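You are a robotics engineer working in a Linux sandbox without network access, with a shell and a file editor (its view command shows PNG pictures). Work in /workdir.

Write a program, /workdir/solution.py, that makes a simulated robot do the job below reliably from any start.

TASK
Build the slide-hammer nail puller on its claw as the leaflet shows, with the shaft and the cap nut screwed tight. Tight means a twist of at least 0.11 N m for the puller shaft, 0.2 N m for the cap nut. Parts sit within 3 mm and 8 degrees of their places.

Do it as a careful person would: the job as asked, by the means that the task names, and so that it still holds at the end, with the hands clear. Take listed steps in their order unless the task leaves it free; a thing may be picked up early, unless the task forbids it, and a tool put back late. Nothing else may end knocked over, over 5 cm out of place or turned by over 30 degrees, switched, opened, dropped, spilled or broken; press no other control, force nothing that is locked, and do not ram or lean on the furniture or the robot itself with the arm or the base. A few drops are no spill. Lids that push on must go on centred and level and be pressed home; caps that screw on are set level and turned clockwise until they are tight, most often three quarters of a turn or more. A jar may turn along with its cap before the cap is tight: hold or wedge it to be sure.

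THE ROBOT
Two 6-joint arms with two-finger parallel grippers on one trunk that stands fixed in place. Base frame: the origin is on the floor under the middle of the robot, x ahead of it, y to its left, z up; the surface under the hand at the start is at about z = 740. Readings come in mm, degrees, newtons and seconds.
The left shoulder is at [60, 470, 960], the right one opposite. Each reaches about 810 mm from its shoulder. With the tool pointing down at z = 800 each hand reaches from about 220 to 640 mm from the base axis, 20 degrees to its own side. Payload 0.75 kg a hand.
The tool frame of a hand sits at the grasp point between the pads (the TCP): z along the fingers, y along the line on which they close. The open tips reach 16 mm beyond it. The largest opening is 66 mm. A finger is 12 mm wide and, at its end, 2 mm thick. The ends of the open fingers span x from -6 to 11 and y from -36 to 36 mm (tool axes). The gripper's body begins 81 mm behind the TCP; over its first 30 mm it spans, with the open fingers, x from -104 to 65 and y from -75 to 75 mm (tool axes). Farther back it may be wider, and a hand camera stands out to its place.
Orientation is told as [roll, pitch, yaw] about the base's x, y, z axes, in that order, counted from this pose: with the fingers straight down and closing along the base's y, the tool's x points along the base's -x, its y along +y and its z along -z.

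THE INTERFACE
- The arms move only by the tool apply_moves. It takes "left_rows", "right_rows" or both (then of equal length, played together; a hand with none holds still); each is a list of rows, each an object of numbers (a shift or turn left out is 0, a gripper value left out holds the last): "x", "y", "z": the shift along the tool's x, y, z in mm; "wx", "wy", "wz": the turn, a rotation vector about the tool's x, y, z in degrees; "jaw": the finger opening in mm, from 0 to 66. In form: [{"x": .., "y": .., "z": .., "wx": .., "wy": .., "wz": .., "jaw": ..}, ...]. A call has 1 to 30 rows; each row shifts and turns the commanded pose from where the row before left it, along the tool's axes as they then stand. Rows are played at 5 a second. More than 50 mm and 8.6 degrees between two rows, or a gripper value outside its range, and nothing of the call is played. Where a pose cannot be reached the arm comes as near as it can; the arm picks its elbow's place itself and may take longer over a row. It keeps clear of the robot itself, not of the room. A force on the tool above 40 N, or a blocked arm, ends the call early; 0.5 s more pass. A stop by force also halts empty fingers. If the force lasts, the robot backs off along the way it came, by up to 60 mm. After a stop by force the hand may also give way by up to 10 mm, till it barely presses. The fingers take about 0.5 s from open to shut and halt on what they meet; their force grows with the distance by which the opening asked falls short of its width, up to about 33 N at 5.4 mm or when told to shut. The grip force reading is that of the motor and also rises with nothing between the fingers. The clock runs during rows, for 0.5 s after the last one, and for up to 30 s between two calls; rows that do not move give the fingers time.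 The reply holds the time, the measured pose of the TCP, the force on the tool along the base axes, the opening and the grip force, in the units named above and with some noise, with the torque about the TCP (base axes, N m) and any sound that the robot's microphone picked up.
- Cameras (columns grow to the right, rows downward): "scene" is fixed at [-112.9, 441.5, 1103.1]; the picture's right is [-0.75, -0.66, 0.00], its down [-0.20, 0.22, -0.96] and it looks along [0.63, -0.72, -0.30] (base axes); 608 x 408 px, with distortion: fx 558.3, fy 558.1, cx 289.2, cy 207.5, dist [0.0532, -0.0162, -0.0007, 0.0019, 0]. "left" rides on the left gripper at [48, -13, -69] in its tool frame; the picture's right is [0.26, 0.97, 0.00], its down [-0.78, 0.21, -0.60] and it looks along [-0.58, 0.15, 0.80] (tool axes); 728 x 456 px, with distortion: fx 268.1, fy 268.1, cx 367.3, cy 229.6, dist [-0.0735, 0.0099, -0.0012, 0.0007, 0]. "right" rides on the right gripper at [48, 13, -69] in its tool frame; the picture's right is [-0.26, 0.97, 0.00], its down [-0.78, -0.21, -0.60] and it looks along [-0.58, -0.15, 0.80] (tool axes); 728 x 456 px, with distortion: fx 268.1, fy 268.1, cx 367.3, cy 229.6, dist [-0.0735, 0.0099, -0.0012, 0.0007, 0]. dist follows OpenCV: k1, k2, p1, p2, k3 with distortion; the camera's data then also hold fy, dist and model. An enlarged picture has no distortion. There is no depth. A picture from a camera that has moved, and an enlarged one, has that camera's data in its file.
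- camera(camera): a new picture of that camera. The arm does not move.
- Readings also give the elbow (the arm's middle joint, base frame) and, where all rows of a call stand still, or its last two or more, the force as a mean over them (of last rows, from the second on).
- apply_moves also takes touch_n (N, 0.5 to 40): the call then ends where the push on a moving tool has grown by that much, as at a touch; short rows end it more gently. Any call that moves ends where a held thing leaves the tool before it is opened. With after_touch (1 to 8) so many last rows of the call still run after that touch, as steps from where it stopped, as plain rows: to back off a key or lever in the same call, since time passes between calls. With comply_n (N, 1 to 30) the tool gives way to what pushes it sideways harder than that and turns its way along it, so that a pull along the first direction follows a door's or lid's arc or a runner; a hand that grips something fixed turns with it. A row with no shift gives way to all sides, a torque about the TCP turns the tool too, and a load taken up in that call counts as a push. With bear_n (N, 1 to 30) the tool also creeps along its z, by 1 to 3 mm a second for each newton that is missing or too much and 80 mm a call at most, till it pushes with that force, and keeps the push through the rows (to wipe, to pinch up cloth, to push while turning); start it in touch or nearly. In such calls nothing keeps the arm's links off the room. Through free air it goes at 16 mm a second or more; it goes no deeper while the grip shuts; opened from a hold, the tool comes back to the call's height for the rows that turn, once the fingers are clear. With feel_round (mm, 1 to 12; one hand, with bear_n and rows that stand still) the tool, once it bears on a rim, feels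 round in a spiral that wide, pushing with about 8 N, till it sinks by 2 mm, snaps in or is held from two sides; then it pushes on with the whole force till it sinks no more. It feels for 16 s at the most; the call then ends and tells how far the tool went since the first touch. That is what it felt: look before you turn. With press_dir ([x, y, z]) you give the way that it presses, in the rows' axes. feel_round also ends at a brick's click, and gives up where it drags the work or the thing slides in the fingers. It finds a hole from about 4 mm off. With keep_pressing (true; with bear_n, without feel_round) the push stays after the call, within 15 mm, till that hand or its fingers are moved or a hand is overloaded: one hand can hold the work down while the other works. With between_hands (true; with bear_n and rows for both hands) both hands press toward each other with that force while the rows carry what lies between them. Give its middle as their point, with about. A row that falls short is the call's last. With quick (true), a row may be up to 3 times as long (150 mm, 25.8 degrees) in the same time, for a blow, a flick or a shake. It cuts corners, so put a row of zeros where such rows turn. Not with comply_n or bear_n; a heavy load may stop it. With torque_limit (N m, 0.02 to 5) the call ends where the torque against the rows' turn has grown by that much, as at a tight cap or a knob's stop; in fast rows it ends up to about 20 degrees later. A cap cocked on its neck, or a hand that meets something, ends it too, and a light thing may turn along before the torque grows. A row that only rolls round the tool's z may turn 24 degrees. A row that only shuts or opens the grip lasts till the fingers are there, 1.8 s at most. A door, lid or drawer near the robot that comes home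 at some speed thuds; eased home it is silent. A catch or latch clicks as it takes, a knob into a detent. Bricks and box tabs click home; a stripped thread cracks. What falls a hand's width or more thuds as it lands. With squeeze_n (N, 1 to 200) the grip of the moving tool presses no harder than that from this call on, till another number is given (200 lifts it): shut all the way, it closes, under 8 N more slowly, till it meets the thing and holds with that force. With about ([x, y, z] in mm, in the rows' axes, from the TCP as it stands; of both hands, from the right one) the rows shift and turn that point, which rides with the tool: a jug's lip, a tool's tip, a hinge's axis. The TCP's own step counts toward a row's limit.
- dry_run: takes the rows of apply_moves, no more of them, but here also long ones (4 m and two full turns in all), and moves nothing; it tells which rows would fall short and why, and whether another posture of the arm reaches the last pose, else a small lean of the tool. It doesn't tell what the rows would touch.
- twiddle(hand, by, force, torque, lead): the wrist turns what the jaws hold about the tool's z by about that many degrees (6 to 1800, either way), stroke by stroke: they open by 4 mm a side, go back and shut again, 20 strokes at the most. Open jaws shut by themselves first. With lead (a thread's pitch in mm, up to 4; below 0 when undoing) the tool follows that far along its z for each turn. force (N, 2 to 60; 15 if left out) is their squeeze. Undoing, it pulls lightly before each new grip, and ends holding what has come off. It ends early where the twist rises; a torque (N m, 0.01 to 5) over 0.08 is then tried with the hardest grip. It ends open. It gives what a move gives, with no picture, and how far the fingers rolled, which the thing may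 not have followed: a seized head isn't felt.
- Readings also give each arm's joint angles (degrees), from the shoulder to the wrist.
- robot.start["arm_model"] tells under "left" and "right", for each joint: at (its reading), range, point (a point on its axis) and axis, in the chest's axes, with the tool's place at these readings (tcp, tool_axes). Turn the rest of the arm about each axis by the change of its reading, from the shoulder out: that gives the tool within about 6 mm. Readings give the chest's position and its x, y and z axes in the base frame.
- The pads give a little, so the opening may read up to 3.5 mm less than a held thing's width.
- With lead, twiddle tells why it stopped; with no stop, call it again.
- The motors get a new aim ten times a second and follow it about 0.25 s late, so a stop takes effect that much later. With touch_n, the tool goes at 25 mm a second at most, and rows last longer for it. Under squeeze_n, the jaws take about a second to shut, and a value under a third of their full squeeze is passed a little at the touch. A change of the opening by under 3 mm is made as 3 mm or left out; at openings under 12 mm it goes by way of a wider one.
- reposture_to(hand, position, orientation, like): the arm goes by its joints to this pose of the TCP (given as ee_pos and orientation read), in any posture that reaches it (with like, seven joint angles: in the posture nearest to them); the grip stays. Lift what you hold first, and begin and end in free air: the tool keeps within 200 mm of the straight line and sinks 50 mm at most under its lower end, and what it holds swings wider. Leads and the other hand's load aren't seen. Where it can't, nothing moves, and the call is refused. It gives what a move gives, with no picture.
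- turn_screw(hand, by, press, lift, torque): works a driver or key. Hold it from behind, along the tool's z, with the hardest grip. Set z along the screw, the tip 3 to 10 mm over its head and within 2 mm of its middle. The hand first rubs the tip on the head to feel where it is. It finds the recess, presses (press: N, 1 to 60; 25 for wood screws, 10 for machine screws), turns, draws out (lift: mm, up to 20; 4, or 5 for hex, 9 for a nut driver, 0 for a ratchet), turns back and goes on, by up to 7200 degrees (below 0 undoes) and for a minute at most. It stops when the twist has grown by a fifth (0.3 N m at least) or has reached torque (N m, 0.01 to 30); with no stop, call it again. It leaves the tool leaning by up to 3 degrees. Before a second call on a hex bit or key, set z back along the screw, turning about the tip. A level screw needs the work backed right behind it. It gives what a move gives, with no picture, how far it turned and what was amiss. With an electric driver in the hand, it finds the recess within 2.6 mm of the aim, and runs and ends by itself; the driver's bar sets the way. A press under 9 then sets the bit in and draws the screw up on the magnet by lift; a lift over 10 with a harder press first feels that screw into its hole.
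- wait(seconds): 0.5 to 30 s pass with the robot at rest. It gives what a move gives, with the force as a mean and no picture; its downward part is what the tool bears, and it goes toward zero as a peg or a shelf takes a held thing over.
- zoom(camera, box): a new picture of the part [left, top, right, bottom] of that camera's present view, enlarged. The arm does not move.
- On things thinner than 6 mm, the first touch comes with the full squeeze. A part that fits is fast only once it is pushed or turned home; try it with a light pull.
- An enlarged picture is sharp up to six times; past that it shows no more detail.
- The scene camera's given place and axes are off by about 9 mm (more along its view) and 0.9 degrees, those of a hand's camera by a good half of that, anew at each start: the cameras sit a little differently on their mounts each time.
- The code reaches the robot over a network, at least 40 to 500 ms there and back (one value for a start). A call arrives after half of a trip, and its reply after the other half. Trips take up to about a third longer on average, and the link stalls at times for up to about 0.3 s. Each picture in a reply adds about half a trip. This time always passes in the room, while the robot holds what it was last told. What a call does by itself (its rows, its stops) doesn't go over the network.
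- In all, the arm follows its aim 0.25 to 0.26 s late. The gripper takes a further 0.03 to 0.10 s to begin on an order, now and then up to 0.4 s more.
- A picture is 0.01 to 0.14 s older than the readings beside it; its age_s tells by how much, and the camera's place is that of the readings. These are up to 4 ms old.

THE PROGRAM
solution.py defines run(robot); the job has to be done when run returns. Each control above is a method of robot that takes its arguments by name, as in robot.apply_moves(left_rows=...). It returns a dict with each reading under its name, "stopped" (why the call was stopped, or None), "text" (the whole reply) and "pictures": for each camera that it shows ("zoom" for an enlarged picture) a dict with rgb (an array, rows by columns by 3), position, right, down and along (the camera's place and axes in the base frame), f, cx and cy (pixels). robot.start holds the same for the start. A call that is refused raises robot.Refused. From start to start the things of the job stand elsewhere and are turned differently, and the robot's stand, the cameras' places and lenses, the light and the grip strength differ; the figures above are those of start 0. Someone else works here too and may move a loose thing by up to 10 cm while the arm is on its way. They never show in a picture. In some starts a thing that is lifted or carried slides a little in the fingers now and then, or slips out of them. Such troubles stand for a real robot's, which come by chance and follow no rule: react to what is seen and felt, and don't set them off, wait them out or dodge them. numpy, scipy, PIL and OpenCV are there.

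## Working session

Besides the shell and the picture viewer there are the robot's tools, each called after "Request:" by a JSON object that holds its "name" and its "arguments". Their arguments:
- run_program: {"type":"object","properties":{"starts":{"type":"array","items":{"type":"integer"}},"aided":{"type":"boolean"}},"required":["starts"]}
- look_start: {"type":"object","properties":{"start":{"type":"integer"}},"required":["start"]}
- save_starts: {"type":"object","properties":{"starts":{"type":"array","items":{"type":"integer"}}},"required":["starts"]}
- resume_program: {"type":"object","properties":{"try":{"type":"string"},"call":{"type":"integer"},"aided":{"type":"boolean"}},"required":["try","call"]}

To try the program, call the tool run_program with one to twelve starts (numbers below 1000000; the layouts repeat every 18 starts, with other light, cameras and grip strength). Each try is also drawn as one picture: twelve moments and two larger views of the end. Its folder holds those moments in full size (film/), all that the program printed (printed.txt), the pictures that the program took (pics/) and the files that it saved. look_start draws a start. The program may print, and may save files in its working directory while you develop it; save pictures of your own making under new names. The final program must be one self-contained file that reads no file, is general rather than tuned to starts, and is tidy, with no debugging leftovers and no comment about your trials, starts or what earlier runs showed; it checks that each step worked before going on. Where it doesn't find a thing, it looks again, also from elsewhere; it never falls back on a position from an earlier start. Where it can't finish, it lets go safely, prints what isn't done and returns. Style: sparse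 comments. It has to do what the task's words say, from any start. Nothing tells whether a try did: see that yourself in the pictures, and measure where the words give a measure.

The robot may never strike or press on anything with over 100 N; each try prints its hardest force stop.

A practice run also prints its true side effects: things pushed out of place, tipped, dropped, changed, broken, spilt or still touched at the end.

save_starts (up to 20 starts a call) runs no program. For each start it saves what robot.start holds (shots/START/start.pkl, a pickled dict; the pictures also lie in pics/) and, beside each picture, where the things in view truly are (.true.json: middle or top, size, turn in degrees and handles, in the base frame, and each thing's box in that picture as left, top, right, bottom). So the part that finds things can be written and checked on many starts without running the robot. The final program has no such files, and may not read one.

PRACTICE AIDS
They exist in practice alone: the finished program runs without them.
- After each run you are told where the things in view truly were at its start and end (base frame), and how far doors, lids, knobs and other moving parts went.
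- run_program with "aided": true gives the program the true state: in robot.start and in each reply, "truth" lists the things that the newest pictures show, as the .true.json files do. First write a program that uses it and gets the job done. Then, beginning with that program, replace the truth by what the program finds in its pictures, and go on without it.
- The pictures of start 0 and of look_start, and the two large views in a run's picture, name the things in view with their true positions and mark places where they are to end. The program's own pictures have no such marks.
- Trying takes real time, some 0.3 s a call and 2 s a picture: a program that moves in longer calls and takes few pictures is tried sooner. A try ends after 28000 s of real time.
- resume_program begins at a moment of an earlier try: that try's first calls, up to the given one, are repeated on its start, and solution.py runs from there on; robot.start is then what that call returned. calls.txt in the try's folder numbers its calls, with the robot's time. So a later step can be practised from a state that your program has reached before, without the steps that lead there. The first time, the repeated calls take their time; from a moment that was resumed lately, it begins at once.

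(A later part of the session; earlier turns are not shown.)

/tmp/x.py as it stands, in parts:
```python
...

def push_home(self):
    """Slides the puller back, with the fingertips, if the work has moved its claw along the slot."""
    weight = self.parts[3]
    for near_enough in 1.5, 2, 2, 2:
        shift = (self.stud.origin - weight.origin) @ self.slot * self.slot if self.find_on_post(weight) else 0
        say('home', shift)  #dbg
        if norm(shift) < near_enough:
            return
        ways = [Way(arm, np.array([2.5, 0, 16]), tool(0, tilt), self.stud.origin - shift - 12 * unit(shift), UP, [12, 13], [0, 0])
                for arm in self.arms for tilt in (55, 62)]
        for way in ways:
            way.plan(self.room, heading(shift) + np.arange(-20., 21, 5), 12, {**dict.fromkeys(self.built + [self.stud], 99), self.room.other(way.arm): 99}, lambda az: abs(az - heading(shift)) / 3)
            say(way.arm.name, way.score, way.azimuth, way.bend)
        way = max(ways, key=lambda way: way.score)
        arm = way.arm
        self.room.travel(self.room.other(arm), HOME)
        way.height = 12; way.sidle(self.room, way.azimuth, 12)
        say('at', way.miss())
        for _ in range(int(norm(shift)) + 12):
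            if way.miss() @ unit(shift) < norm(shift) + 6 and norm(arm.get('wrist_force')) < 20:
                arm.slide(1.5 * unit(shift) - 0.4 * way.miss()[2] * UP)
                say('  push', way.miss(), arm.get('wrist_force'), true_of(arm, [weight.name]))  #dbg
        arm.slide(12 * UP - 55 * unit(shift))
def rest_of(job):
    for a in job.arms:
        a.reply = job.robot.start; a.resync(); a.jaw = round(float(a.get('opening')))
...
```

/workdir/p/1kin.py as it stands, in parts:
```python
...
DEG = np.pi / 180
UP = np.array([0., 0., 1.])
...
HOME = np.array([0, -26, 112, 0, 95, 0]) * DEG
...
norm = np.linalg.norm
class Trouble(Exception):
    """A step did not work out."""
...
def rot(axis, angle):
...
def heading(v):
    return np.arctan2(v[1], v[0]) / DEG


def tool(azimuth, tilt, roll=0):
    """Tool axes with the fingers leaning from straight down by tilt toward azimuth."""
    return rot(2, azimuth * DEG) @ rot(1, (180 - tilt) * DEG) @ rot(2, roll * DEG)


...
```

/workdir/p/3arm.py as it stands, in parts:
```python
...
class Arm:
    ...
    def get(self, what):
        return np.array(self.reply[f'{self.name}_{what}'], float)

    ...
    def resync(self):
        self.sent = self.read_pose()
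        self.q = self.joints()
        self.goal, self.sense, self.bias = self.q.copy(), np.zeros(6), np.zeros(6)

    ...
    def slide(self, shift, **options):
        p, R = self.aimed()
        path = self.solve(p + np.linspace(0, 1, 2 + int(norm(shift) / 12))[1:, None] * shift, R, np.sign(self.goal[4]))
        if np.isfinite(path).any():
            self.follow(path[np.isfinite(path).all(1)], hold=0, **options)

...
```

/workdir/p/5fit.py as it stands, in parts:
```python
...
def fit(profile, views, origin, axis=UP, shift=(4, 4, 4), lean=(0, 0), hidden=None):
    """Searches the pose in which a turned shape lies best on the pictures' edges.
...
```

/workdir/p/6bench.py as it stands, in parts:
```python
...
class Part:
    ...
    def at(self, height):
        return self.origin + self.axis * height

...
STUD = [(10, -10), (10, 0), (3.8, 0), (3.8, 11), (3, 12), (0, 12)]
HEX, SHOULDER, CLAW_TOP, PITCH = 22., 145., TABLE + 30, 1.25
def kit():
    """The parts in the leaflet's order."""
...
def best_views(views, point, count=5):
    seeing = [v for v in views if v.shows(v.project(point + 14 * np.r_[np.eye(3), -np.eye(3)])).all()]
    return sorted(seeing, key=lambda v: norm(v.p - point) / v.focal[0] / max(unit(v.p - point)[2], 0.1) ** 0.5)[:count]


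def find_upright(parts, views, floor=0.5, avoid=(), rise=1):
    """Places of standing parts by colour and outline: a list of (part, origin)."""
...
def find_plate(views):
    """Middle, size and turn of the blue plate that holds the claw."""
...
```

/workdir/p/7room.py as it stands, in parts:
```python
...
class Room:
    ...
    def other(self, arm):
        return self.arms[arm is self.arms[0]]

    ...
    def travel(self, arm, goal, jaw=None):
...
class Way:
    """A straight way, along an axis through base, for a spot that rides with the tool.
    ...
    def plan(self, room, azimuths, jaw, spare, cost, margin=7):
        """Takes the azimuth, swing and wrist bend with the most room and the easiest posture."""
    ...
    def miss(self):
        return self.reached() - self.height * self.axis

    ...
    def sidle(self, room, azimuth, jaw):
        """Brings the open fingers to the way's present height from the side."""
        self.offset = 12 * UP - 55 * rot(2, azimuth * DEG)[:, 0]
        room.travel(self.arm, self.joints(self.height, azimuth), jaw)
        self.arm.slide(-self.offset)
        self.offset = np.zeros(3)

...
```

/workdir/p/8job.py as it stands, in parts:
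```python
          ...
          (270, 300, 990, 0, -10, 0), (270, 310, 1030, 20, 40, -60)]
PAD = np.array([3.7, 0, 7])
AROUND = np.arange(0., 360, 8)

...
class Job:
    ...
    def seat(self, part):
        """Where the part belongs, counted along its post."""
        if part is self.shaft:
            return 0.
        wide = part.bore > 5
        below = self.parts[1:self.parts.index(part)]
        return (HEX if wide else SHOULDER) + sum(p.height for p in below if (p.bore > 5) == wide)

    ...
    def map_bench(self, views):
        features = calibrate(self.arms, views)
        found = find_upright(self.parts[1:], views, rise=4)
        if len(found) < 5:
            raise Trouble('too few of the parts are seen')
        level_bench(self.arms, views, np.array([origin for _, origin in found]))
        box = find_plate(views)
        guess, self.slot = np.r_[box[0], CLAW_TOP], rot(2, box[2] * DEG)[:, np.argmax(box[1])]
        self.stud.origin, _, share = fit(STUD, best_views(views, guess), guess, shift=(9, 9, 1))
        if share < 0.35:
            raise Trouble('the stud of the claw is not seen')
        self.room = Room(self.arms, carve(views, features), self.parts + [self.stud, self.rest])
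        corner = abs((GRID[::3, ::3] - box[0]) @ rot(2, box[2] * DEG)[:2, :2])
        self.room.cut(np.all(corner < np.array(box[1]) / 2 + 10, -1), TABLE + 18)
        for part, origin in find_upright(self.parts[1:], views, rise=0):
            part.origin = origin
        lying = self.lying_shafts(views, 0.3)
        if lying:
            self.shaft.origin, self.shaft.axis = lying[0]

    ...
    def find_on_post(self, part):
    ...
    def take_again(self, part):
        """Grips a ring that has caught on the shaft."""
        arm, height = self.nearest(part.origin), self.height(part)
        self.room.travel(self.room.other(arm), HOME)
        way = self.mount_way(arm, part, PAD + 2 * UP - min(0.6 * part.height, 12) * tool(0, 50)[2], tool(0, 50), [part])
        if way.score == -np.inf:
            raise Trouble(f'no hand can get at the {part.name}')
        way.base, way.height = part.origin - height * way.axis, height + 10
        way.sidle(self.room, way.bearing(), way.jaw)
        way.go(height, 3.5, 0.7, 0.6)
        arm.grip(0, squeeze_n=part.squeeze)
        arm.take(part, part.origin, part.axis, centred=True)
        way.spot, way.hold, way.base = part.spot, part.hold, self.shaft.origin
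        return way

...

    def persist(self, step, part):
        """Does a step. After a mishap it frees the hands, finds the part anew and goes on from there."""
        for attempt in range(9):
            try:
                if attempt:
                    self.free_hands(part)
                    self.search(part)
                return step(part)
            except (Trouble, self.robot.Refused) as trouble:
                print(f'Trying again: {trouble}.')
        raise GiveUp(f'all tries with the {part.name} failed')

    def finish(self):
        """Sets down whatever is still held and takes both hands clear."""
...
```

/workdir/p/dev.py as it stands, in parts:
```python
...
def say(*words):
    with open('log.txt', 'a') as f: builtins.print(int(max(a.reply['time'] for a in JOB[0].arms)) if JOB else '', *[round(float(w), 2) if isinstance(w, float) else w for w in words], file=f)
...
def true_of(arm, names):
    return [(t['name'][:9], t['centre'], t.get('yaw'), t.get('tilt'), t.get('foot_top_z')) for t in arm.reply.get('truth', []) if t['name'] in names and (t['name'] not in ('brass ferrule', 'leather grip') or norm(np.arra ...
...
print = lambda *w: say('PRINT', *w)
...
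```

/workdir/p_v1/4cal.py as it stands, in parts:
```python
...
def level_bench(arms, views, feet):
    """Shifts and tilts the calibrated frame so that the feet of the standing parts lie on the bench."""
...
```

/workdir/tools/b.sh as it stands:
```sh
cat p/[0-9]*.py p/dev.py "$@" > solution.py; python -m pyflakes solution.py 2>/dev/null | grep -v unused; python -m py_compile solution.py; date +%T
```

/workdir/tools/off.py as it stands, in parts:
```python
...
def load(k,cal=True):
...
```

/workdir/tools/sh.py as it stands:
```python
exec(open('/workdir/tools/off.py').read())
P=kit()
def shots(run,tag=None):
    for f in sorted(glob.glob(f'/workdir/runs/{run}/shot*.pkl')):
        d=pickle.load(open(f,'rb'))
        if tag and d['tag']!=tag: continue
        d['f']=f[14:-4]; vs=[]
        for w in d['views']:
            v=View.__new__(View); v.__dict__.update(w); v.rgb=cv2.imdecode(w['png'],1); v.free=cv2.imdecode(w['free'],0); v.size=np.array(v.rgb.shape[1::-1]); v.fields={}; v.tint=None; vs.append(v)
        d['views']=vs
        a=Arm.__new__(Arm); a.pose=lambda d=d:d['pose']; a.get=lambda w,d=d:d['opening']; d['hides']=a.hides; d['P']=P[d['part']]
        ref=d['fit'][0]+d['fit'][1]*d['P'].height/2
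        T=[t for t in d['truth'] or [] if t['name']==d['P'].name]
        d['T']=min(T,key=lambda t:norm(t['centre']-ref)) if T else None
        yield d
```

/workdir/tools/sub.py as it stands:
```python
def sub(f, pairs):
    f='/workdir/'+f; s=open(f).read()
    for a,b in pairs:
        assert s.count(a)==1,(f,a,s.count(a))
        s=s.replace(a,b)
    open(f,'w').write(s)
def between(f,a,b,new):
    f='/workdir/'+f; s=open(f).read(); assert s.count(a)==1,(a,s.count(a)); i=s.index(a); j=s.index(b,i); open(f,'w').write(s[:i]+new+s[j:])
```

```bash
cd /workdir; grep -v ' way ' runs/037_start115/log.txt | cut -c1-170
```

```text
1802 seated 0 sliding weight share 0.5 moved [ 0.2  6.3 -0.6] lean [-0.  0. -0.]
1802 sighted sliding weight 0.5 0.06 -0.55
1802 home [-0.  -6.4 -0. ]
1802 left 34.24 -90.0 1
1802 left 33.72 -90.0 1
1802 right -inf 0.0 1
1802 right -inf 0.0 1
1814 at [ 1.3  4.5 -6.3]
1816   push [ 3.5  3.3 -3.8] [-2.7  2.4 -0.7] [('sliding w', [450.0, -93.0, 840.0], 48.0, 0, [811.0, 869.0])]
1817   push [ 3.7  2.6 -2.9] [-2.3  3.8  1.4] [('sliding w', [450.0, -93.0, 840.0], 48.0, 0, [811.0, 869.0])]
1818   push [ 2.7  1.4 -2.2] [-1.8  3.3  2.3] [('sliding w', [450.0, -93.0, 840.0], 48.0, 0, [811.0, 869.0])]
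1819   push [ 2.7  1.3 -2.2] [-3.3  4.1  1.1] [('sliding w', [450.0, -93.0, 840.0], 48.0, 0, [811.0, 869.0])]
1820   push [ 1.9 -0.7 -0.3] [-6.   6.   1.2] [('sliding w', [450.0, -93.0, 840.0], 48.0, 0, [811.0, 869.0])]
1821   push [ 2.  -2.2 -0.2] [-6.4  8.   3.3] [('sliding w', [450.0, -94.0, 840.0], 49.0, 0, [811.0, 869.0])]
1823   push [ 1.9 -2.6 -0.3] [-6.5  8.2  2.8] [('sliding w', [450.0, -95.0, 840.0], 49.0, 0, [811.0, 869.0])]
1824   push [ 1.8 -4.3 -0.3] [-7.8 10.2  3.2] [('sliding w', [450.0, -97.0, 840.0], 50.0, 1, [811.0, 869.0])]
1825   push [ 1.8 -4.8 -0.4] [-9.2 11.7  4.3] [('sliding w', [450.0, -97.0, 840.0], 50.0, 1, [811.0, 869.0])]
1826   push [ 2.1 -5.3 -0.1] [-9.1 12.7  4.4] [('sliding w', [450.0, -98.0, 840.0], 50.0, 1, [811.0, 869.0])]
1827   push [ 2.  -8.5 -0.5] [-7.1  9.2  3.2] [('sliding w', [450.0, -101.0, 840.0], 49.0, 0, [811.0, 869.0])]
1829   push [ 2.  -9.8 -0.5] [-11.5  13.    4.4] [('sliding w', [450.0, -102.0, 840.0], 49.0, 1, [811.0, 869.0])]
1830   push [  2.  -10.1  -0.7] [-11.4  16.4   5.6] [('sliding w', [450.0, -102.0, 840.0], 49.0, 1, [811.0, 869.0])]
1854 seated 1 sliding weight share 0.59 moved [-0.4 -1.1 -0.3] lean [-0.  0. -0.]
1854 sighted sliding weight 0.59 0.06 -0.34
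1854 home [0.  0.9 0. ]
1859 FINAL [('anvi', 451, -100, 796, 0), ('rubb', 451, -101, 806, 0), ('slid', 450, -101, 840, 0), ('pull', 450, -100, 886, 0), ('stop', 451, -100, 921, 0), ('bras', 451,
1859 END
```

```bash
cd /workdir; ls tools; ls -d runs/*/ | wc -l; ls runs/*/*.pkl | grep -v shot | head -30; cat tools/al.py
```

```text
al.py
b.sh
ba.py
drop.py
final.sh
fitk.py
last.sh
lay.py
mk.sh
mock.py
mock2.py
mont.py
off.py
rect.py
sh.py
sub.py
sum.sh
104
runs/004_start4/cal.pkl
runs/005_start4/v_01_fix.pkl
runs/005_start4/v_02_stud.pkl
runs/005_start4/v_03_stud.pkl
runs/005_start4/v_04_shaft.pkl
runs/005_start4/v_05_hex.pkl
runs/005_start4/v_06_tip.pkl
runs/005_start4/v_07_shoulder.pkl
runs/005_start4/v_08_spacer.pkl
runs/005_start4/v_09_ferrule.pkl
runs/005_start4/v_10_buffer.pkl
runs/005_start4/v_11_weight.pkl
runs/005_start4/v_12_grip.pkl
runs/006_start4/v_01_cap.pkl
runs/006_start4/v_02_anvil.pkl
runs/006_start4/v_03_collar.pkl
runs/006_start4/v_04_gripper.pkl
runs/007_start4/v_01_grasp.pkl
runs/007_start4/v_02_gripper.pkl
runs/007_start4/v_03_side.pkl
runs/007_start4/v_04_side.pkl
runs/007_start4/v_05_own.pkl
runs/011_start4/v_01_pick.pkl
runs/011_start4/v_02_over.pkl
runs/011_start4/v_03_pick.pkl
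runs/011_start4/v_04_over.pkl
runs/012_start4/v_01_over.pkl
runs/013_start0/moves.pkl
runs/013_start0/survey.pkl
runs/013_start15/moves.pkl
exec(open('/workdir/tools/sh.py').read())
import base64,os,re
def state(run,n=-1):
    fs=sorted(glob.glob(f'/workdir/runs/{run}/state*.z'),key=lambda f:int(re.findall(r'state(\d+)',f)[0]))
    return restore(None,base64.b64encode(open(fs[n],'rb').read()))
def holder(d,job):
    a=Arm.__new__(Arm); a.pose=lambda:d['pose']; a.get=lambda w:d['opening']; a.load=d['P']; a.take(d['P'],*d['guess']); return a
```

```bash
cd /workdir; cat tools/mock.py | head -60; ls runs/*/survey.pkl
```

```text
exec(open('/workdir/tools/off.py').read())
class Mock:
    class Refused(Exception): pass
    def __init__(s,start): s.start=start; s.t=0
def follow(self,path,jaw=None,hold=1,**o):
    path=np.array(path); assert np.isfinite(path).all(); rb=self.robot
    rb.t+=0.2*(len(path)+hold)+0.8; self.goal=self.q=path[-1].copy()
    if jaw is not None:
        self.jaw=jaw; P=rb.part; rb.hexn=0
        self.reply[self.name+'_opening']=jaw or ((16.7 if self.pose()[0][2]<800 and P in [j.shaft] and P.upright() else 12) if P is j.shaft else 2*P.radius-1)
    elif self.jaw==0 and 16<self.reply[self.name+'_opening']<18: self.reply[self.name+'_opening']+=.3
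    self.reply['time']=rb.t
Arm.follow=follow; Arm.resync0=Arm.resync
def note(*a): pass
def hook(*a): pass
def shot(*a): pass
def say(*a):
    if a[0]=='ROUTE': print(' R',round(a[2]),a[3].round(),a[4:],end=';')
    if a[0] in ('mount','reach','TROUBLE'): print(' ',*[round(float(w),1) if isinstance(w,float) else w for w in a][:7],end=';')
def confirm(s,arm,part): print(' |',part.name[:5],arm.name[0],round(np.arccos(-arm.pose()[1][2,2])/DEG),end='')
Job.confirm=confirm; Arm.zoom=lambda *a:None; Job.check_seat=lambda s,a,p:None; Way.twist=lambda w:(0.5 if w.arm.jaw==0 and j.height(w.arm.robot.part)<j.seat(w.arm.robot.part)+.01 else 0)
m0=Job.pick
def pick(s,w,p): s.arms[0].robot.part=p; m0(s,w,p)
Job.pick=pick; fit0=fit; cal0=calibrate
for k in map(int,sys.argv[1:]):
    arms,views=load(k); rb=Mock(arms[0].robot.start); j=Job(rb); j.arms=arms; fit=fit0; calibrate=lambda *a:arms[0].X
    for a in arms: a.robot=rb; a.reply=dict(a.reply); a.goal=a.q=HOME.copy()
    t=time.time(); j.photograph=lambda s:views; j.survey(); print('\nSTART',k,'survey',round(time.time()-t),j.stud.origin); t=time.time()
    pickle.dump(j.room.heights,open(f'/tmp/h{k}.pkl','wb'))
    fit=lambda prof,v,o,a,*r,**kw:(o,a,.7); j.survey=lambda:0
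    j.run(); print('\n robot',round(rb.t),'cpu',round(time.time()-t))
runs/013_start0/survey.pkl
runs/013_start15/survey.pkl
runs/013_start3/survey.pkl
runs/014_start1/survey.pkl
runs/014_start11/survey.pkl
runs/014_start13/survey.pkl
runs/014_start16/survey.pkl
runs/014_start5/survey.pkl
runs/014_start7/survey.pkl
runs/014_start9/survey.pkl
```

```bash
cd /workdir; cat tools/off.py; sh tools/b.sh; cat > /tmp/t.py <<'E'
exec(open('/workdir/tools/off.py').read())
for k in (0,15,3,1,11,13,16,5,7,9):
    arms,views=load(k)
    found = find_upright(kit()[1:], views, rise=4)
    level_bench(arms, views, np.array([o for _, o in found]))
    box=find_plate(views); guess=np.r_[box[0],CLAW_TOP]
    o,_,share=fit(STUD, best_views(views, guess), guess, shift=(9, 9, 1))
    slot=rot(2, box[2] * DEG)[:, np.argmax(box[1])]
    print(k, np.round(box[1]), round(box[2],1), o-guess, round(share,2), slot.round(2))
E
python /tmp/t.py
```

```text
import glob,json,time,sys,pickle
exec(''.join(open(f).read() for f in sorted(glob.glob('/workdir/p/[0-9]*.py'))+['/workdir/p/dev.py']))
del print; say=print
def truth(k):
    T={}
    for f in glob.glob(f'/workdir/shots/{k%18}/pics/*.true.json'):
        d=json.load(open(f))
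        for t in (d if isinstance(d,list) else d.get('things',d)): T[(t['name'],tuple(t.get('centre',t.get('middle'))))]=1
    return [(n,np.array(c)) for n,c in sorted(T)]
class Rb: pass
def load(k,cal=True):
    f=sorted(glob.glob(f'/workdir/runs/*_start{k}/survey.pkl'))[-1]; start,out=pickle.load(open(f,'rb')); rb=Rb(); rb.start=start
    arms=[Arm(rb,h) for h in('left','right')]; A={a.name:a for a in arms}; views=[]
    for h,r,pic in out: A[h].reply=r; A[h].note_mount(View(pic))
    for h,r,pic in out: A[h].reply=r; views.append(A[h].adopt(View(pic)))
    for a in arms: a.free=mask_fingers([v for v in views if v.arm is a])
    for v in views: v.free=v.arm.free
    c=f'/tmp/cal{k}.pkl'
    if cal=='new' or not glob.glob(c):
        X=calibrate(arms,views); pickle.dump(([a.errors for a in arms],[(v.p,v.R) for v in views],X),open(c,'wb'))
    E,PR,arms[0].X=pickle.load(open(c,'rb'))
    for a,e in zip(arms,E): a.errors=e
    for v,(p,R) in zip(views,PR): v.p,v.R=p,R
    return arms,views
def save(ims,f='/tmp/a.png',W=1500):
    x=y=h=0;pos=[]; ims=[np.clip(i if i.ndim==3 else np.dstack([i]*3),0,255).astype(np.uint8) for i in ims]
    for i in ims:
        if x+i.shape[1]>W: x=0;y+=h;h=0
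        pos.append((x,y));x+=i.shape[1]+3;h=max(h,i.shape[0]+3)
    M=np.zeros((y+h,max(p[0]+i.shape[1] for p,i in zip(pos,ims)),3),np.uint8)
    for (x,y),i in zip(pos,ims): M[y:y+i.shape[0],x:x+i.shape[1]]=i
    cv2.imwrite(f,M[...,::-1])
ALL=[0,1,3,5,7,9,11,13,15,16]

def draw(v,items,reach=None,px=360,at=None):
    im=v.rgb; x0=y0=0; sc=1
    if reach:
        c=v.project(at); d=reach*v.focal[0]/norm(at-v.p); sc=px/(2*d); x0,y0=c-d
        im=cv2.warpAffine(im,np.array([[sc,0,-x0*sc],[0,sc,-y0*sc]]),(px,px),flags=cv2.INTER_CUBIC)
    im=np.ascontiguousarray((255*(im/255.)**.7).astype(np.uint8))
    for (prof,o,a),col in zip(items,[(0,255,0),(255,0,255),(0,200,255)]):
        R=frame(a); X,T,w=outline(prof,(v.p-o)@R)
        for u in (v.project(o+X@R.T)-[x0,y0])*sc: cv2.circle(im,(int(u[0]*16),int(u[1]*16)),12,col,-1,cv2.LINE_AA,4)
    return im
16:16:53
spots [('anvil r', [379.0, -220.0], 0.82), ('anvil r', [431.0, -296.0], 0.74), ('rubber ', [578.0, -170.0], 0.83), ('rubber ', [346.0, -21.0], 0.65), ('sliding', [593.0, -277.0], 0.81), ('stop co', [594.0, -60.0], 0.84), ('brass f', [491.0, -292.0], 0.8), ('brass f', [366.0, -287.0], 0.71), ('leather', [344.0, 48.0], 0.76), ('leather', [488.0, -357.0], 0.76), ('white s', [431.0, -296.0], 0.83), ('white s', [379.0, -221.0], 0.75), ('white s', [322.0, 578.0], 0.63), ('cap nut', [346.0, -19.0], 0.76)]
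level [ 1.7  0.1 -0.3] [-0.4  0.  -0.3  0.1 -0.2  0.1  0.8 -0.4 -0.   0.7  0.1 -0.3]
0 [114.  92.] 90.0 [ 2.9 -5.6 -0.3] 0.59 [0. 1. 0.]
spots [('anvil r', [438.0, 17.0], 0.83), ('anvil r', [438.0, 70.0], 0.76), ('rubber ', [499.0, -97.0], 0.81), ('rubber ', [477.0, 173.0], 0.7), ('sliding', [639.0, 93.0], 0.76), ('stop co', [355.0, 205.0], 0.79), ('brass f', [570.0, -189.0], 0.76), ('brass f', [442.0, -131.0], 0.75), ('leather', [504.0, 109.0], 0.78), ('leather', [568.0, 191.0], 0.75), ('white s', [437.0, 70.0], 0.89), ('cap nut', [477.0, 173.0], 0.81)]
level [ 2.5 -0.1 -0.2] [ 0.8  0.1  0.9 -0.3 -0.8 -0.6  2.  -0.8 -0.1  0.1 -0.1 -0.2]
15 [ 92. 110.] -0.0 [ 2.3 -4.6  0. ] 0.51 [0. 1. 0.]
spots [('anvil r', [351.0, -201.0], 0.77), ('anvil r', [327.0, -261.0], 0.72), ('rubber ', [418.0, -223.0], 0.82), ('sliding', [554.0, -121.0], 0.79), ('stop co', [295.0, 154.0], 0.8), ('brass f', [497.0, -225.0], 0.81), ('brass f', [495.0, -277.0], 0.81), ('leather', [467.0, 22.0], 0.77), ('leather', [441.0, -287.0], 0.74), ('white s', [326.0, -261.0], 0.83), ('white s', [351.0, -200.0], 0.69), ('cap nut', [285.0, 44.0], 0.73)]
level [-1.4  0.2 -0.1] [-0.8  0.   0.3 -0.2  0.  -0.2  1.7 -0.6  0.1  0.3  0.2 -0.1]
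3 [ 94. 114.] -0.0 [ 1.8 -3.8  0.7] 0.53 [0. 1. 0.]
spots [('anvil r', [345.0, -311.0], 0.75), ('anvil r', [340.0, -222.0], 0.74), ('rubber ', [557.0, 90.0], 0.82), ('rubber ', [344.0, -96.0], 0.67), ('sliding', [421.0, 26.0], 0.76), ('stop co', [413.0, -227.0], 0.82), ('brass f', [483.0, 151.0], 0.77), ('brass f', [589.0, -117.0], 0.78), ('leather', [572.0, -42.0], 0.8), ('leather', [546.0, -262.0], 0.82), ('white s', [340.0, -222.0], 0.87), ('white s', [345.0, -311.0], 0.66), ('cap nut', [345.0, -96.0], 0.83)]
level [ 1.6 -0.  -0.2] [-1.6  0.1 -0.4 -0.2 -0.1  0.1  1.1  0.  -0.   0.6 -0.  -0.2]
1 [ 94. 114.] 1.1 [ 3.  -3.9  0.1] 0.56 [-0.  1.  0.]
spots [('anvil r', [442.0, -271.0], 0.8), ('anvil r', [448.0, 58.0], 0.76), ('rubber ', [526.0, 2.0], 0.83), ('rubber ', [326.0, 21.0], 0.61), ('sliding', [417.0, -201.0], 0.74), ('stop co', [494.0, 116.0], 0.81), ('brass f', [556.0, -88.0], 0.76), ('brass f', [234.0, -169.0], 0.81), ('leather', [534.0, 55.0], 0.75), ('leather', [549.0, -156.0], 0.75), ('white s', [447.0, 58.0], 0.91), ('cap nut', [327.0, 23.0], 0.75)]
level [ 0.2 -0.  -0.1] [-0.  -0.2 -0.  -0.4  0.2  0.1  1.8 -0.1  0.  -0.1 -0.  -0.1]
11 [ 92. 114.] 0.0 [ 2.8 -3.9  0.3] 0.56 [-0.  1.  0.]
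spots [('anvil r', [500.0, -246.0], 0.82), ('anvil r', [590.0, -221.0], 0.74), ('rubber ', [343.0, -110.0], 0.86), ('rubber ', [418.0, -274.0], 0.65), ('sliding', [433.0, -204.0], 0.77), ('stop co', [416.0, 33.0], 0.82), ('brass f', [518.0, 9.0], 0.78), ('brass f', [379.0, 130.0], 0.78), ('leather', [519.0, -192.0], 0.78), ('leather', [560.0, 125.0], 0.78), ('white s', [590.0, -221.0], 0.87), ('cap nut', [420.0, -274.0], 0.76)]
level [0.1 0.1 0.1] [-0.2 -0.  -0.5  0.3 -0.1  0.   0.9 -0.6 -0.   0.7  0.1  0.1]
13 [112.  94.] 90.0 [ 2.9 -4.3  0.1] 0.6 [0. 1. 0.]
spots [('anvil r', [493.0, 82.0], 0.77), ('anvil r', [385.0, -250.0], 0.75), ('rubber ', [507.0, 171.0], 0.84), ('rubber ', [422.0, 77.0], 0.65), ('sliding', [400.0, -116.0], 0.77), ('stop co', [565.0, 184.0], 0.81), ('brass f', [475.0, -150.0], 0.82), ('brass f', [578.0, -142.0], 0.81), ('leather', [592.0, 72.0], 0.8), ('leather', [314.0, 174.0], 0.71), ('white s', [385.0, -250.0], 0.88), ('cap nut', [423.0, 78.0], 0.78)]
level [-3.6  0.   0.4] [-0.1  0.2 -0.4  0.3 -0.2 -0.1  1.3 -0.6 -0.2  0.7  0.   0.4]
16 [ 92. 110.] 0.0 [ 2.3 -5.   0.5] 0.56 [-0.  1.  0.]
spots [('anvil r', [524.0, -184.0], 0.71), ('anvil r', [537.0, -278.0], 0.77), ('rubber ', [439.0, 117.0], 0.82), ('rubber ', [348.0, 94.0], 0.68), ('sliding', [462.0, -253.0], 0.76), ('stop co', [371.0, -15.0], 0.8), ('brass f', [535.0, -109.0], 0.79), ('brass f', [590.0, -117.0], 0.78), ('leather', [410.0, 41.0], 0.75), ('leather', [516.0, 28.0], 0.76), ('white s', [537.0, -278.0], 0.88), ('cap nut', [349.0, 95.0], 0.79)]
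level [ 1.5 -0.  -0.2] [-0.2 -0.1 -0.1 -0.3 -0.1 -0.   1.4  0.2 -0.2  0.5 -0.  -0.2]
5 [ 92. 114.] 0.0 [ 2.8 -4.5  0.2] 0.57 [-0.  1.  0.]
spots [('anvil r', [587.0, -153.0], 0.72), ('anvil r', [344.0, -187.0], 0.74), ('rubber ', [397.0, 88.0], 0.86), ('rubber ', [465.0, -234.0], 0.67), ('sliding', [533.0, -259.0], 0.82), ('stop co', [526.0, 62.0], 0.84), ('brass f', [458.0, 11.0], 0.82), ('brass f', [386.0, 1.0], 0.83), ('leather', [575.0, -76.0], 0.82), ('leather', [579.0, 7.0], 0.81), ('white s', [344.0, -187.0], 0.87), ('cap nut', [465.0, -234.0], 0.8)]
level [ 1.1  0.  -0.3] [-0.1 -0.2 -0.4  0.2 -0.9 -0.   0.3  0.1  0.5  0.3  0.  -0.3]
7 [112.  92.] 90.0 [ 2.8 -4.7  0.1] 0.58 [0. 1. 0.]
spots [('anvil r', [268.0, -298.0], 0.74), ('anvil r', [459.0, -30.0], 0.75), ('anvil r', [508.0, 595.0], 0.6), ('rubber ', [231.0, -211.0], 0.81), ('rubber ', [359.0, 14.0], 0.67), ('sliding', [458.0, -329.0], 0.77), ('stop co', [535.0, -10.0], 0.82), ('brass f', [501.0, -258.0], 0.79), ('brass f', [350.0, -113.0], 0.81), ('leather', [591.0, -233.0], 0.78), ('leather', [586.0, -92.0], 0.79), ('white s', [459.0, -30.0], 0.89), ('white s', [268.0, -298.0], 0.67), ('cap nut', [360.0, 14.0], 0.81)]
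level [-1.3 -0.2  0.2] [ 0.   0.1 -0.2 -0.2 -0.  -0.1  0.5  0.3 -0.5  0.1 -0.2  0.2]
9 [ 94. 112.] 0.0 [ 2.1 -4.9  0.3] 0.55 [-0.  1.  0.]
```

```bash
cd /workdir; python - <<'E'
exec(open('tools/sub.py').read())
s=open('p/8job.py').read()
a=s.index("    def push_home(self):"); b=s.index("    def persist(self")
s=s[:a]+'''    def push_home(self):
        """Pushes the claw back to the closed end of its slot if the turning has walked it out."""
        weight, ahead = self.parts[3], heading(self.slot)
        for near_enough in 1, 2.2, 2.2:
            out = (self.stud.origin - weight.origin) @ self.slot if self.find_on_post(weight) else 2
            say('home', out)  #dbg
            if out < near_enough:
                return
            ways = []
            for arm, tilt in itertools.product(self.arms, (55, 62)):
                way = Way(arm, FINGERTIP, tool(0, tilt), self.stud.origin - (out + 15) * self.slot, UP, [10, 11], [0, 0])
                spare = dict.fromkeys(self.built + [self.stud, self.room.other(arm)], 99)
                ways.append(way.plan(self.room, ahead + np.arange(-20., 21, 5), 12, spare, lambda az: abs(az - ahead) / 3))
            way = max(ways, key=lambda way: way.score)
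            if way.score == -np.inf:
                raise Trouble('no hand can push the claw back in its slot')
            self.room.travel(self.room.other(way.arm), HOME)
            way.sidle(self.room, way.azimuth, way.jaw)
            for _ in range(int(out) + 14):
                if way.miss() @ self.slot < out + 9 and norm(way.arm.get('wrist_force')) < 20:
                    way.arm.slide(1.5 * self.slot - 0.4 * way.miss()[2] * UP)
                    say('  push', way.miss(), way.arm.get('wrist_force'), true_of(way.arm, [weight.name]))  #dbg
            way.arm.slide(12 * UP - 55 * self.slot)

'''+s[b:]
open('p/8job.py','w').write(s)
sub('p/8job.py',[("PAD = np.array([3.7, 0, 7])\n","PAD, FINGERTIP = np.array([3.7, 0, 7]), np.array([2.5, 0, 16])\n"),
("PAD + 2 * UP - min(0.6 * part.height, 12) * tool(0, 50)[2]","PAD + 2 * UP - 0.6 * part.height * tool(0, 50)[2]"),
("""        guess, self.slot = np.r_[box[0], CLAW_TOP], rot(2, box[2] * DEG)[:, np.argmax(box[1])]
""","""        guess, lengthways = np.r_[box[0], CLAW_TOP], rot(2, box[2] * DEG)[:, np.argmax(box[1])]
"""),
("""            raise Trouble('the stud of the claw is not seen')
""","""            raise Trouble('the stud of the claw is not seen')
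        self.slot = lengthways * np.sign((self.stud.origin - guess) @ lengthways)  # toward its closed end
""")])
E
python - <<'E'
import base64
s=base64.b64encode(open('/workdir/runs/034_start115/state685.z','rb').read()).decode()
open('/tmp/x.py','w').write(f"STATE = '{s}'\n"+'''
def rest_of(job):
    for a in job.arms:
        a.reply = job.robot.start; a.resync(); a.jaw = round(float(a.get('opening')))
    job.cap.origin = job.shaft.at(job.seat(job.cap)); job.built.append(job.cap); job.slot = -job.slot
    job.push_home()
    job.finish()
''')
E
sh tools/b.sh /tmp/x.py
```

```text
16:19:49
```

Request:
{"name": "resume_program", "arguments": {"try": "034_start115", "call": 935, "aided": true}}

```text
start 115: the program ran to its end; ended at 1864 s after 37 calls; force stops 0; side effects: none; picture: runs/038_start115/film.png
truly, at the start (base frame, mm): anvil ring middle [591.0, -147.0, 744.0], turned -132.0 degrees; rubber buffer middle [399.0, 92.0, 745.0], turned -106.0 degrees; sliding weight middle [538.0, -254.0, 769.0], turned 14.0 degrees; stop collar middle [528.0, 67.0, 746.0], turned 148.0 degrees; brass ferrule middle [461.0, 16.0, 744.0], turned -32.0 degrees; leather grip middle [578.0, -70.0, 749.0], turned -46.0 degrees; white spacer middle [349.0, -183.0, 744.0], turned -6.0 degrees; leather grip middle [582.0, 13.0, 749.0], turned 0.0 degrees; brass ferrule middle [388.0, 5.0, 744.0], turned -179.0 degrees; puller shaft middle [286.0, -111.0, 760.0], turned 180.0 degrees; cap nut middle [470.0, -230.0, 750.0], turned -62.0 degrees; tote end middle [410.0, -427.0, 827.0], turned -90.0 degrees; tote end middle [410.0, -469.0, 827.0], turned -90.0 degrees; cross divider middle [410.0, -511.0, 770.0], turned -90.0 degrees; wax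 middle [315.0, 225.0, 749.0], turned -78.0 degrees; cross divider middle [410.0, -553.0, 770.0], turned -90.0 degrees
truly, at the end (base frame, mm): anvil ring middle [451.0, -100.0, 796.0], turned -108.0 degrees; rubber buffer middle [451.0, -101.0, 806.0], turned -122.0 degrees; sliding weight middle [450.0, -101.0, 840.0], turned 49.0 degrees; stop collar middle [451.0, -100.0, 921.0], turned 123.0 degrees; brass ferrule middle [451.0, -100.0, 931.0], turned 8.0 degrees; leather grip middle [451.0, -100.0, 945.0], turned -86.0 degrees; white spacer middle [451.0, -100.0, 959.0], turned -126.0 degrees; leather grip middle [451.0, -101.0, 972.0], turned 15.0 degrees; brass ferrule middle [450.0, -100.0, 986.0], turned -163.0 degrees; puller shaft middle [450.0, -100.0, 886.0], turned 25.0 degrees; cap nut middle [450.0, -101.0, 1001.0], turned 109.0 degrees; tote end middle [410.0, -469.0, 827.0], turned -90.0 degrees; tote end middle [410.0, -427.0, 827.0], turned -90.0 degrees; cross divider middle [410.0, -511.0, 770.0], turned -90.0 degrees; blue card box inner wall middle [272.0, 430.0, 741.0], turned to 0.0 degrees (shut 90.0, open 0.0); blue card box wall top middle [299.0, 430.0, 741.0], turned to -0.0 degrees (shut 90.0, open 0.0)
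truly, parts that move: blue card box inner wall turns from 90 (shut) to 0 (open) degrees: 0 at the start, 0 to 0 on the way, 0 at the end; blue card box wall top turns from 90 (shut) to 0 (open) degrees: -0 at the start, -0 to -0 on the way, -0 at the end; blue card box front wall turns from 90 (shut) to 0 (open) degrees: -0 at the start, -0 to -0 on the way, -0 at the end; blue card box left front ear turns from 90 (shut) to 0 (open) degrees: -0 at the start, -0 to -0 on the way, -0 at the end
```

```bash
cd /workdir; grep -v ' way ' runs/038_start115/log.txt | cut -c1-170
```

```text
1802 seated 0 sliding weight share 0.49 moved [ 0.3  6.3 -0.6] lean [ 0.  0. -0.]
1802 sighted sliding weight 0.49 0.06 -0.57
1802 home 6.51
1815   push [ 3.3  2.8 -3.6] [-2.7  2.3 -0.7] [('sliding w', [450.0, -93.0, 840.0], 48.0, 0, [811.0, 869.0])]
1816   push [ 3.1  2.3 -3. ] [0.5 1.  0.4] [('sliding w', [450.0, -93.0, 840.0], 48.0, 0, [811.0, 869.0])]
1817   push [ 3.2  1.4 -1.6] [-2.5  3.9  2.7] [('sliding w', [450.0, -93.0, 840.0], 48.0, 0, [811.0, 869.0])]
1819   push [ 3.2  1.2 -1.5] [-4.3  5.4  1.3] [('sliding w', [450.0, -93.0, 840.0], 48.0, 0, [811.0, 869.0])]
1820   push [ 4.  -1.   1.4] [-4.7  4.4  1.7] [('sliding w', [450.0, -93.0, 840.0], 48.0, 0, [811.0, 869.0])]
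1821   push [ 4.4 -2.  -0.7] [-4.7  6.9  2.8] [('sliding w', [450.0, -93.0, 840.0], 48.0, 0, [811.0, 869.0])]
1822   push [ 5.4 -2.5 -0.8] [-4.8  8.6  2.2] [('sliding w', [449.0, -93.0, 840.0], 48.0, 0, [811.0, 869.0])]
1823   push [ 6.3 -3.2 -0.9] [-7.1  8.6  3. ] [('sliding w', [450.0, -94.0, 840.0], 48.0, 0, [811.0, 869.0])]
1825   push [ 6.3 -3.4 -0.9] [-4.7  5.9  2.1] [('sliding w', [450.0, -94.0, 840.0], 48.0, 0, [811.0, 869.0])]
1826   push [ 6.3 -4.6 -0.9] [-6.7  7.9  3.1] [('sliding w', [450.0, -95.0, 840.0], 49.0, 0, [811.0, 869.0])]
1827   push [ 6.3 -6.3 -0.6] [-6.1  9.4  1.9] [('sliding w', [450.0, -97.0, 840.0], 49.0, 0, [811.0, 869.0])]
1828   push [ 6.4 -8.2 -0.7] [-5.8  8.6  3. ] [('sliding w', [450.0, -99.0, 840.0], 49.0, 0, [811.0, 869.0])]
1829   push [ 6.6 -8.9 -0.8] [-7.4  9.4  2.7] [('sliding w', [450.0, -100.0, 840.0], 49.0, 0, [811.0, 869.0])]
1831   push [  6.8 -10.3  -0.9] [-7.4 11.4  3.2] [('sliding w', [450.0, -101.0, 840.0], 49.0, 0, [811.0, 869.0])]
1832   push [  6.8 -10.4  -0.9] [-5.8 10.   2.3] [('sliding w', [450.0, -101.0, 840.0], 49.0, 0, [811.0, 869.0])]
1833   push [  7.3 -10.7  -1. ] [-12.2  18.    6.9] [('sliding w', [450.0, -102.0, 840.0], 49.0, 1, [811.0, 869.0])]
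1857 seated 1 sliding weight share 0.59 moved [-0.3 -1.4 -0.3] lean [-0. -0.  0.]
1857 sighted sliding weight 0.59 0.07 -0.35
1857 home -1.19
1862 FINAL [('anvi', 451, -100, 796, 0), ('rubb', 451, -101, 806, 0), ('slid', 450, -101, 840, 0), ('pull', 450, -100, 886, 0), ('stop', 451, -100, 921, 0), ('bras', 451,
1862 END
```

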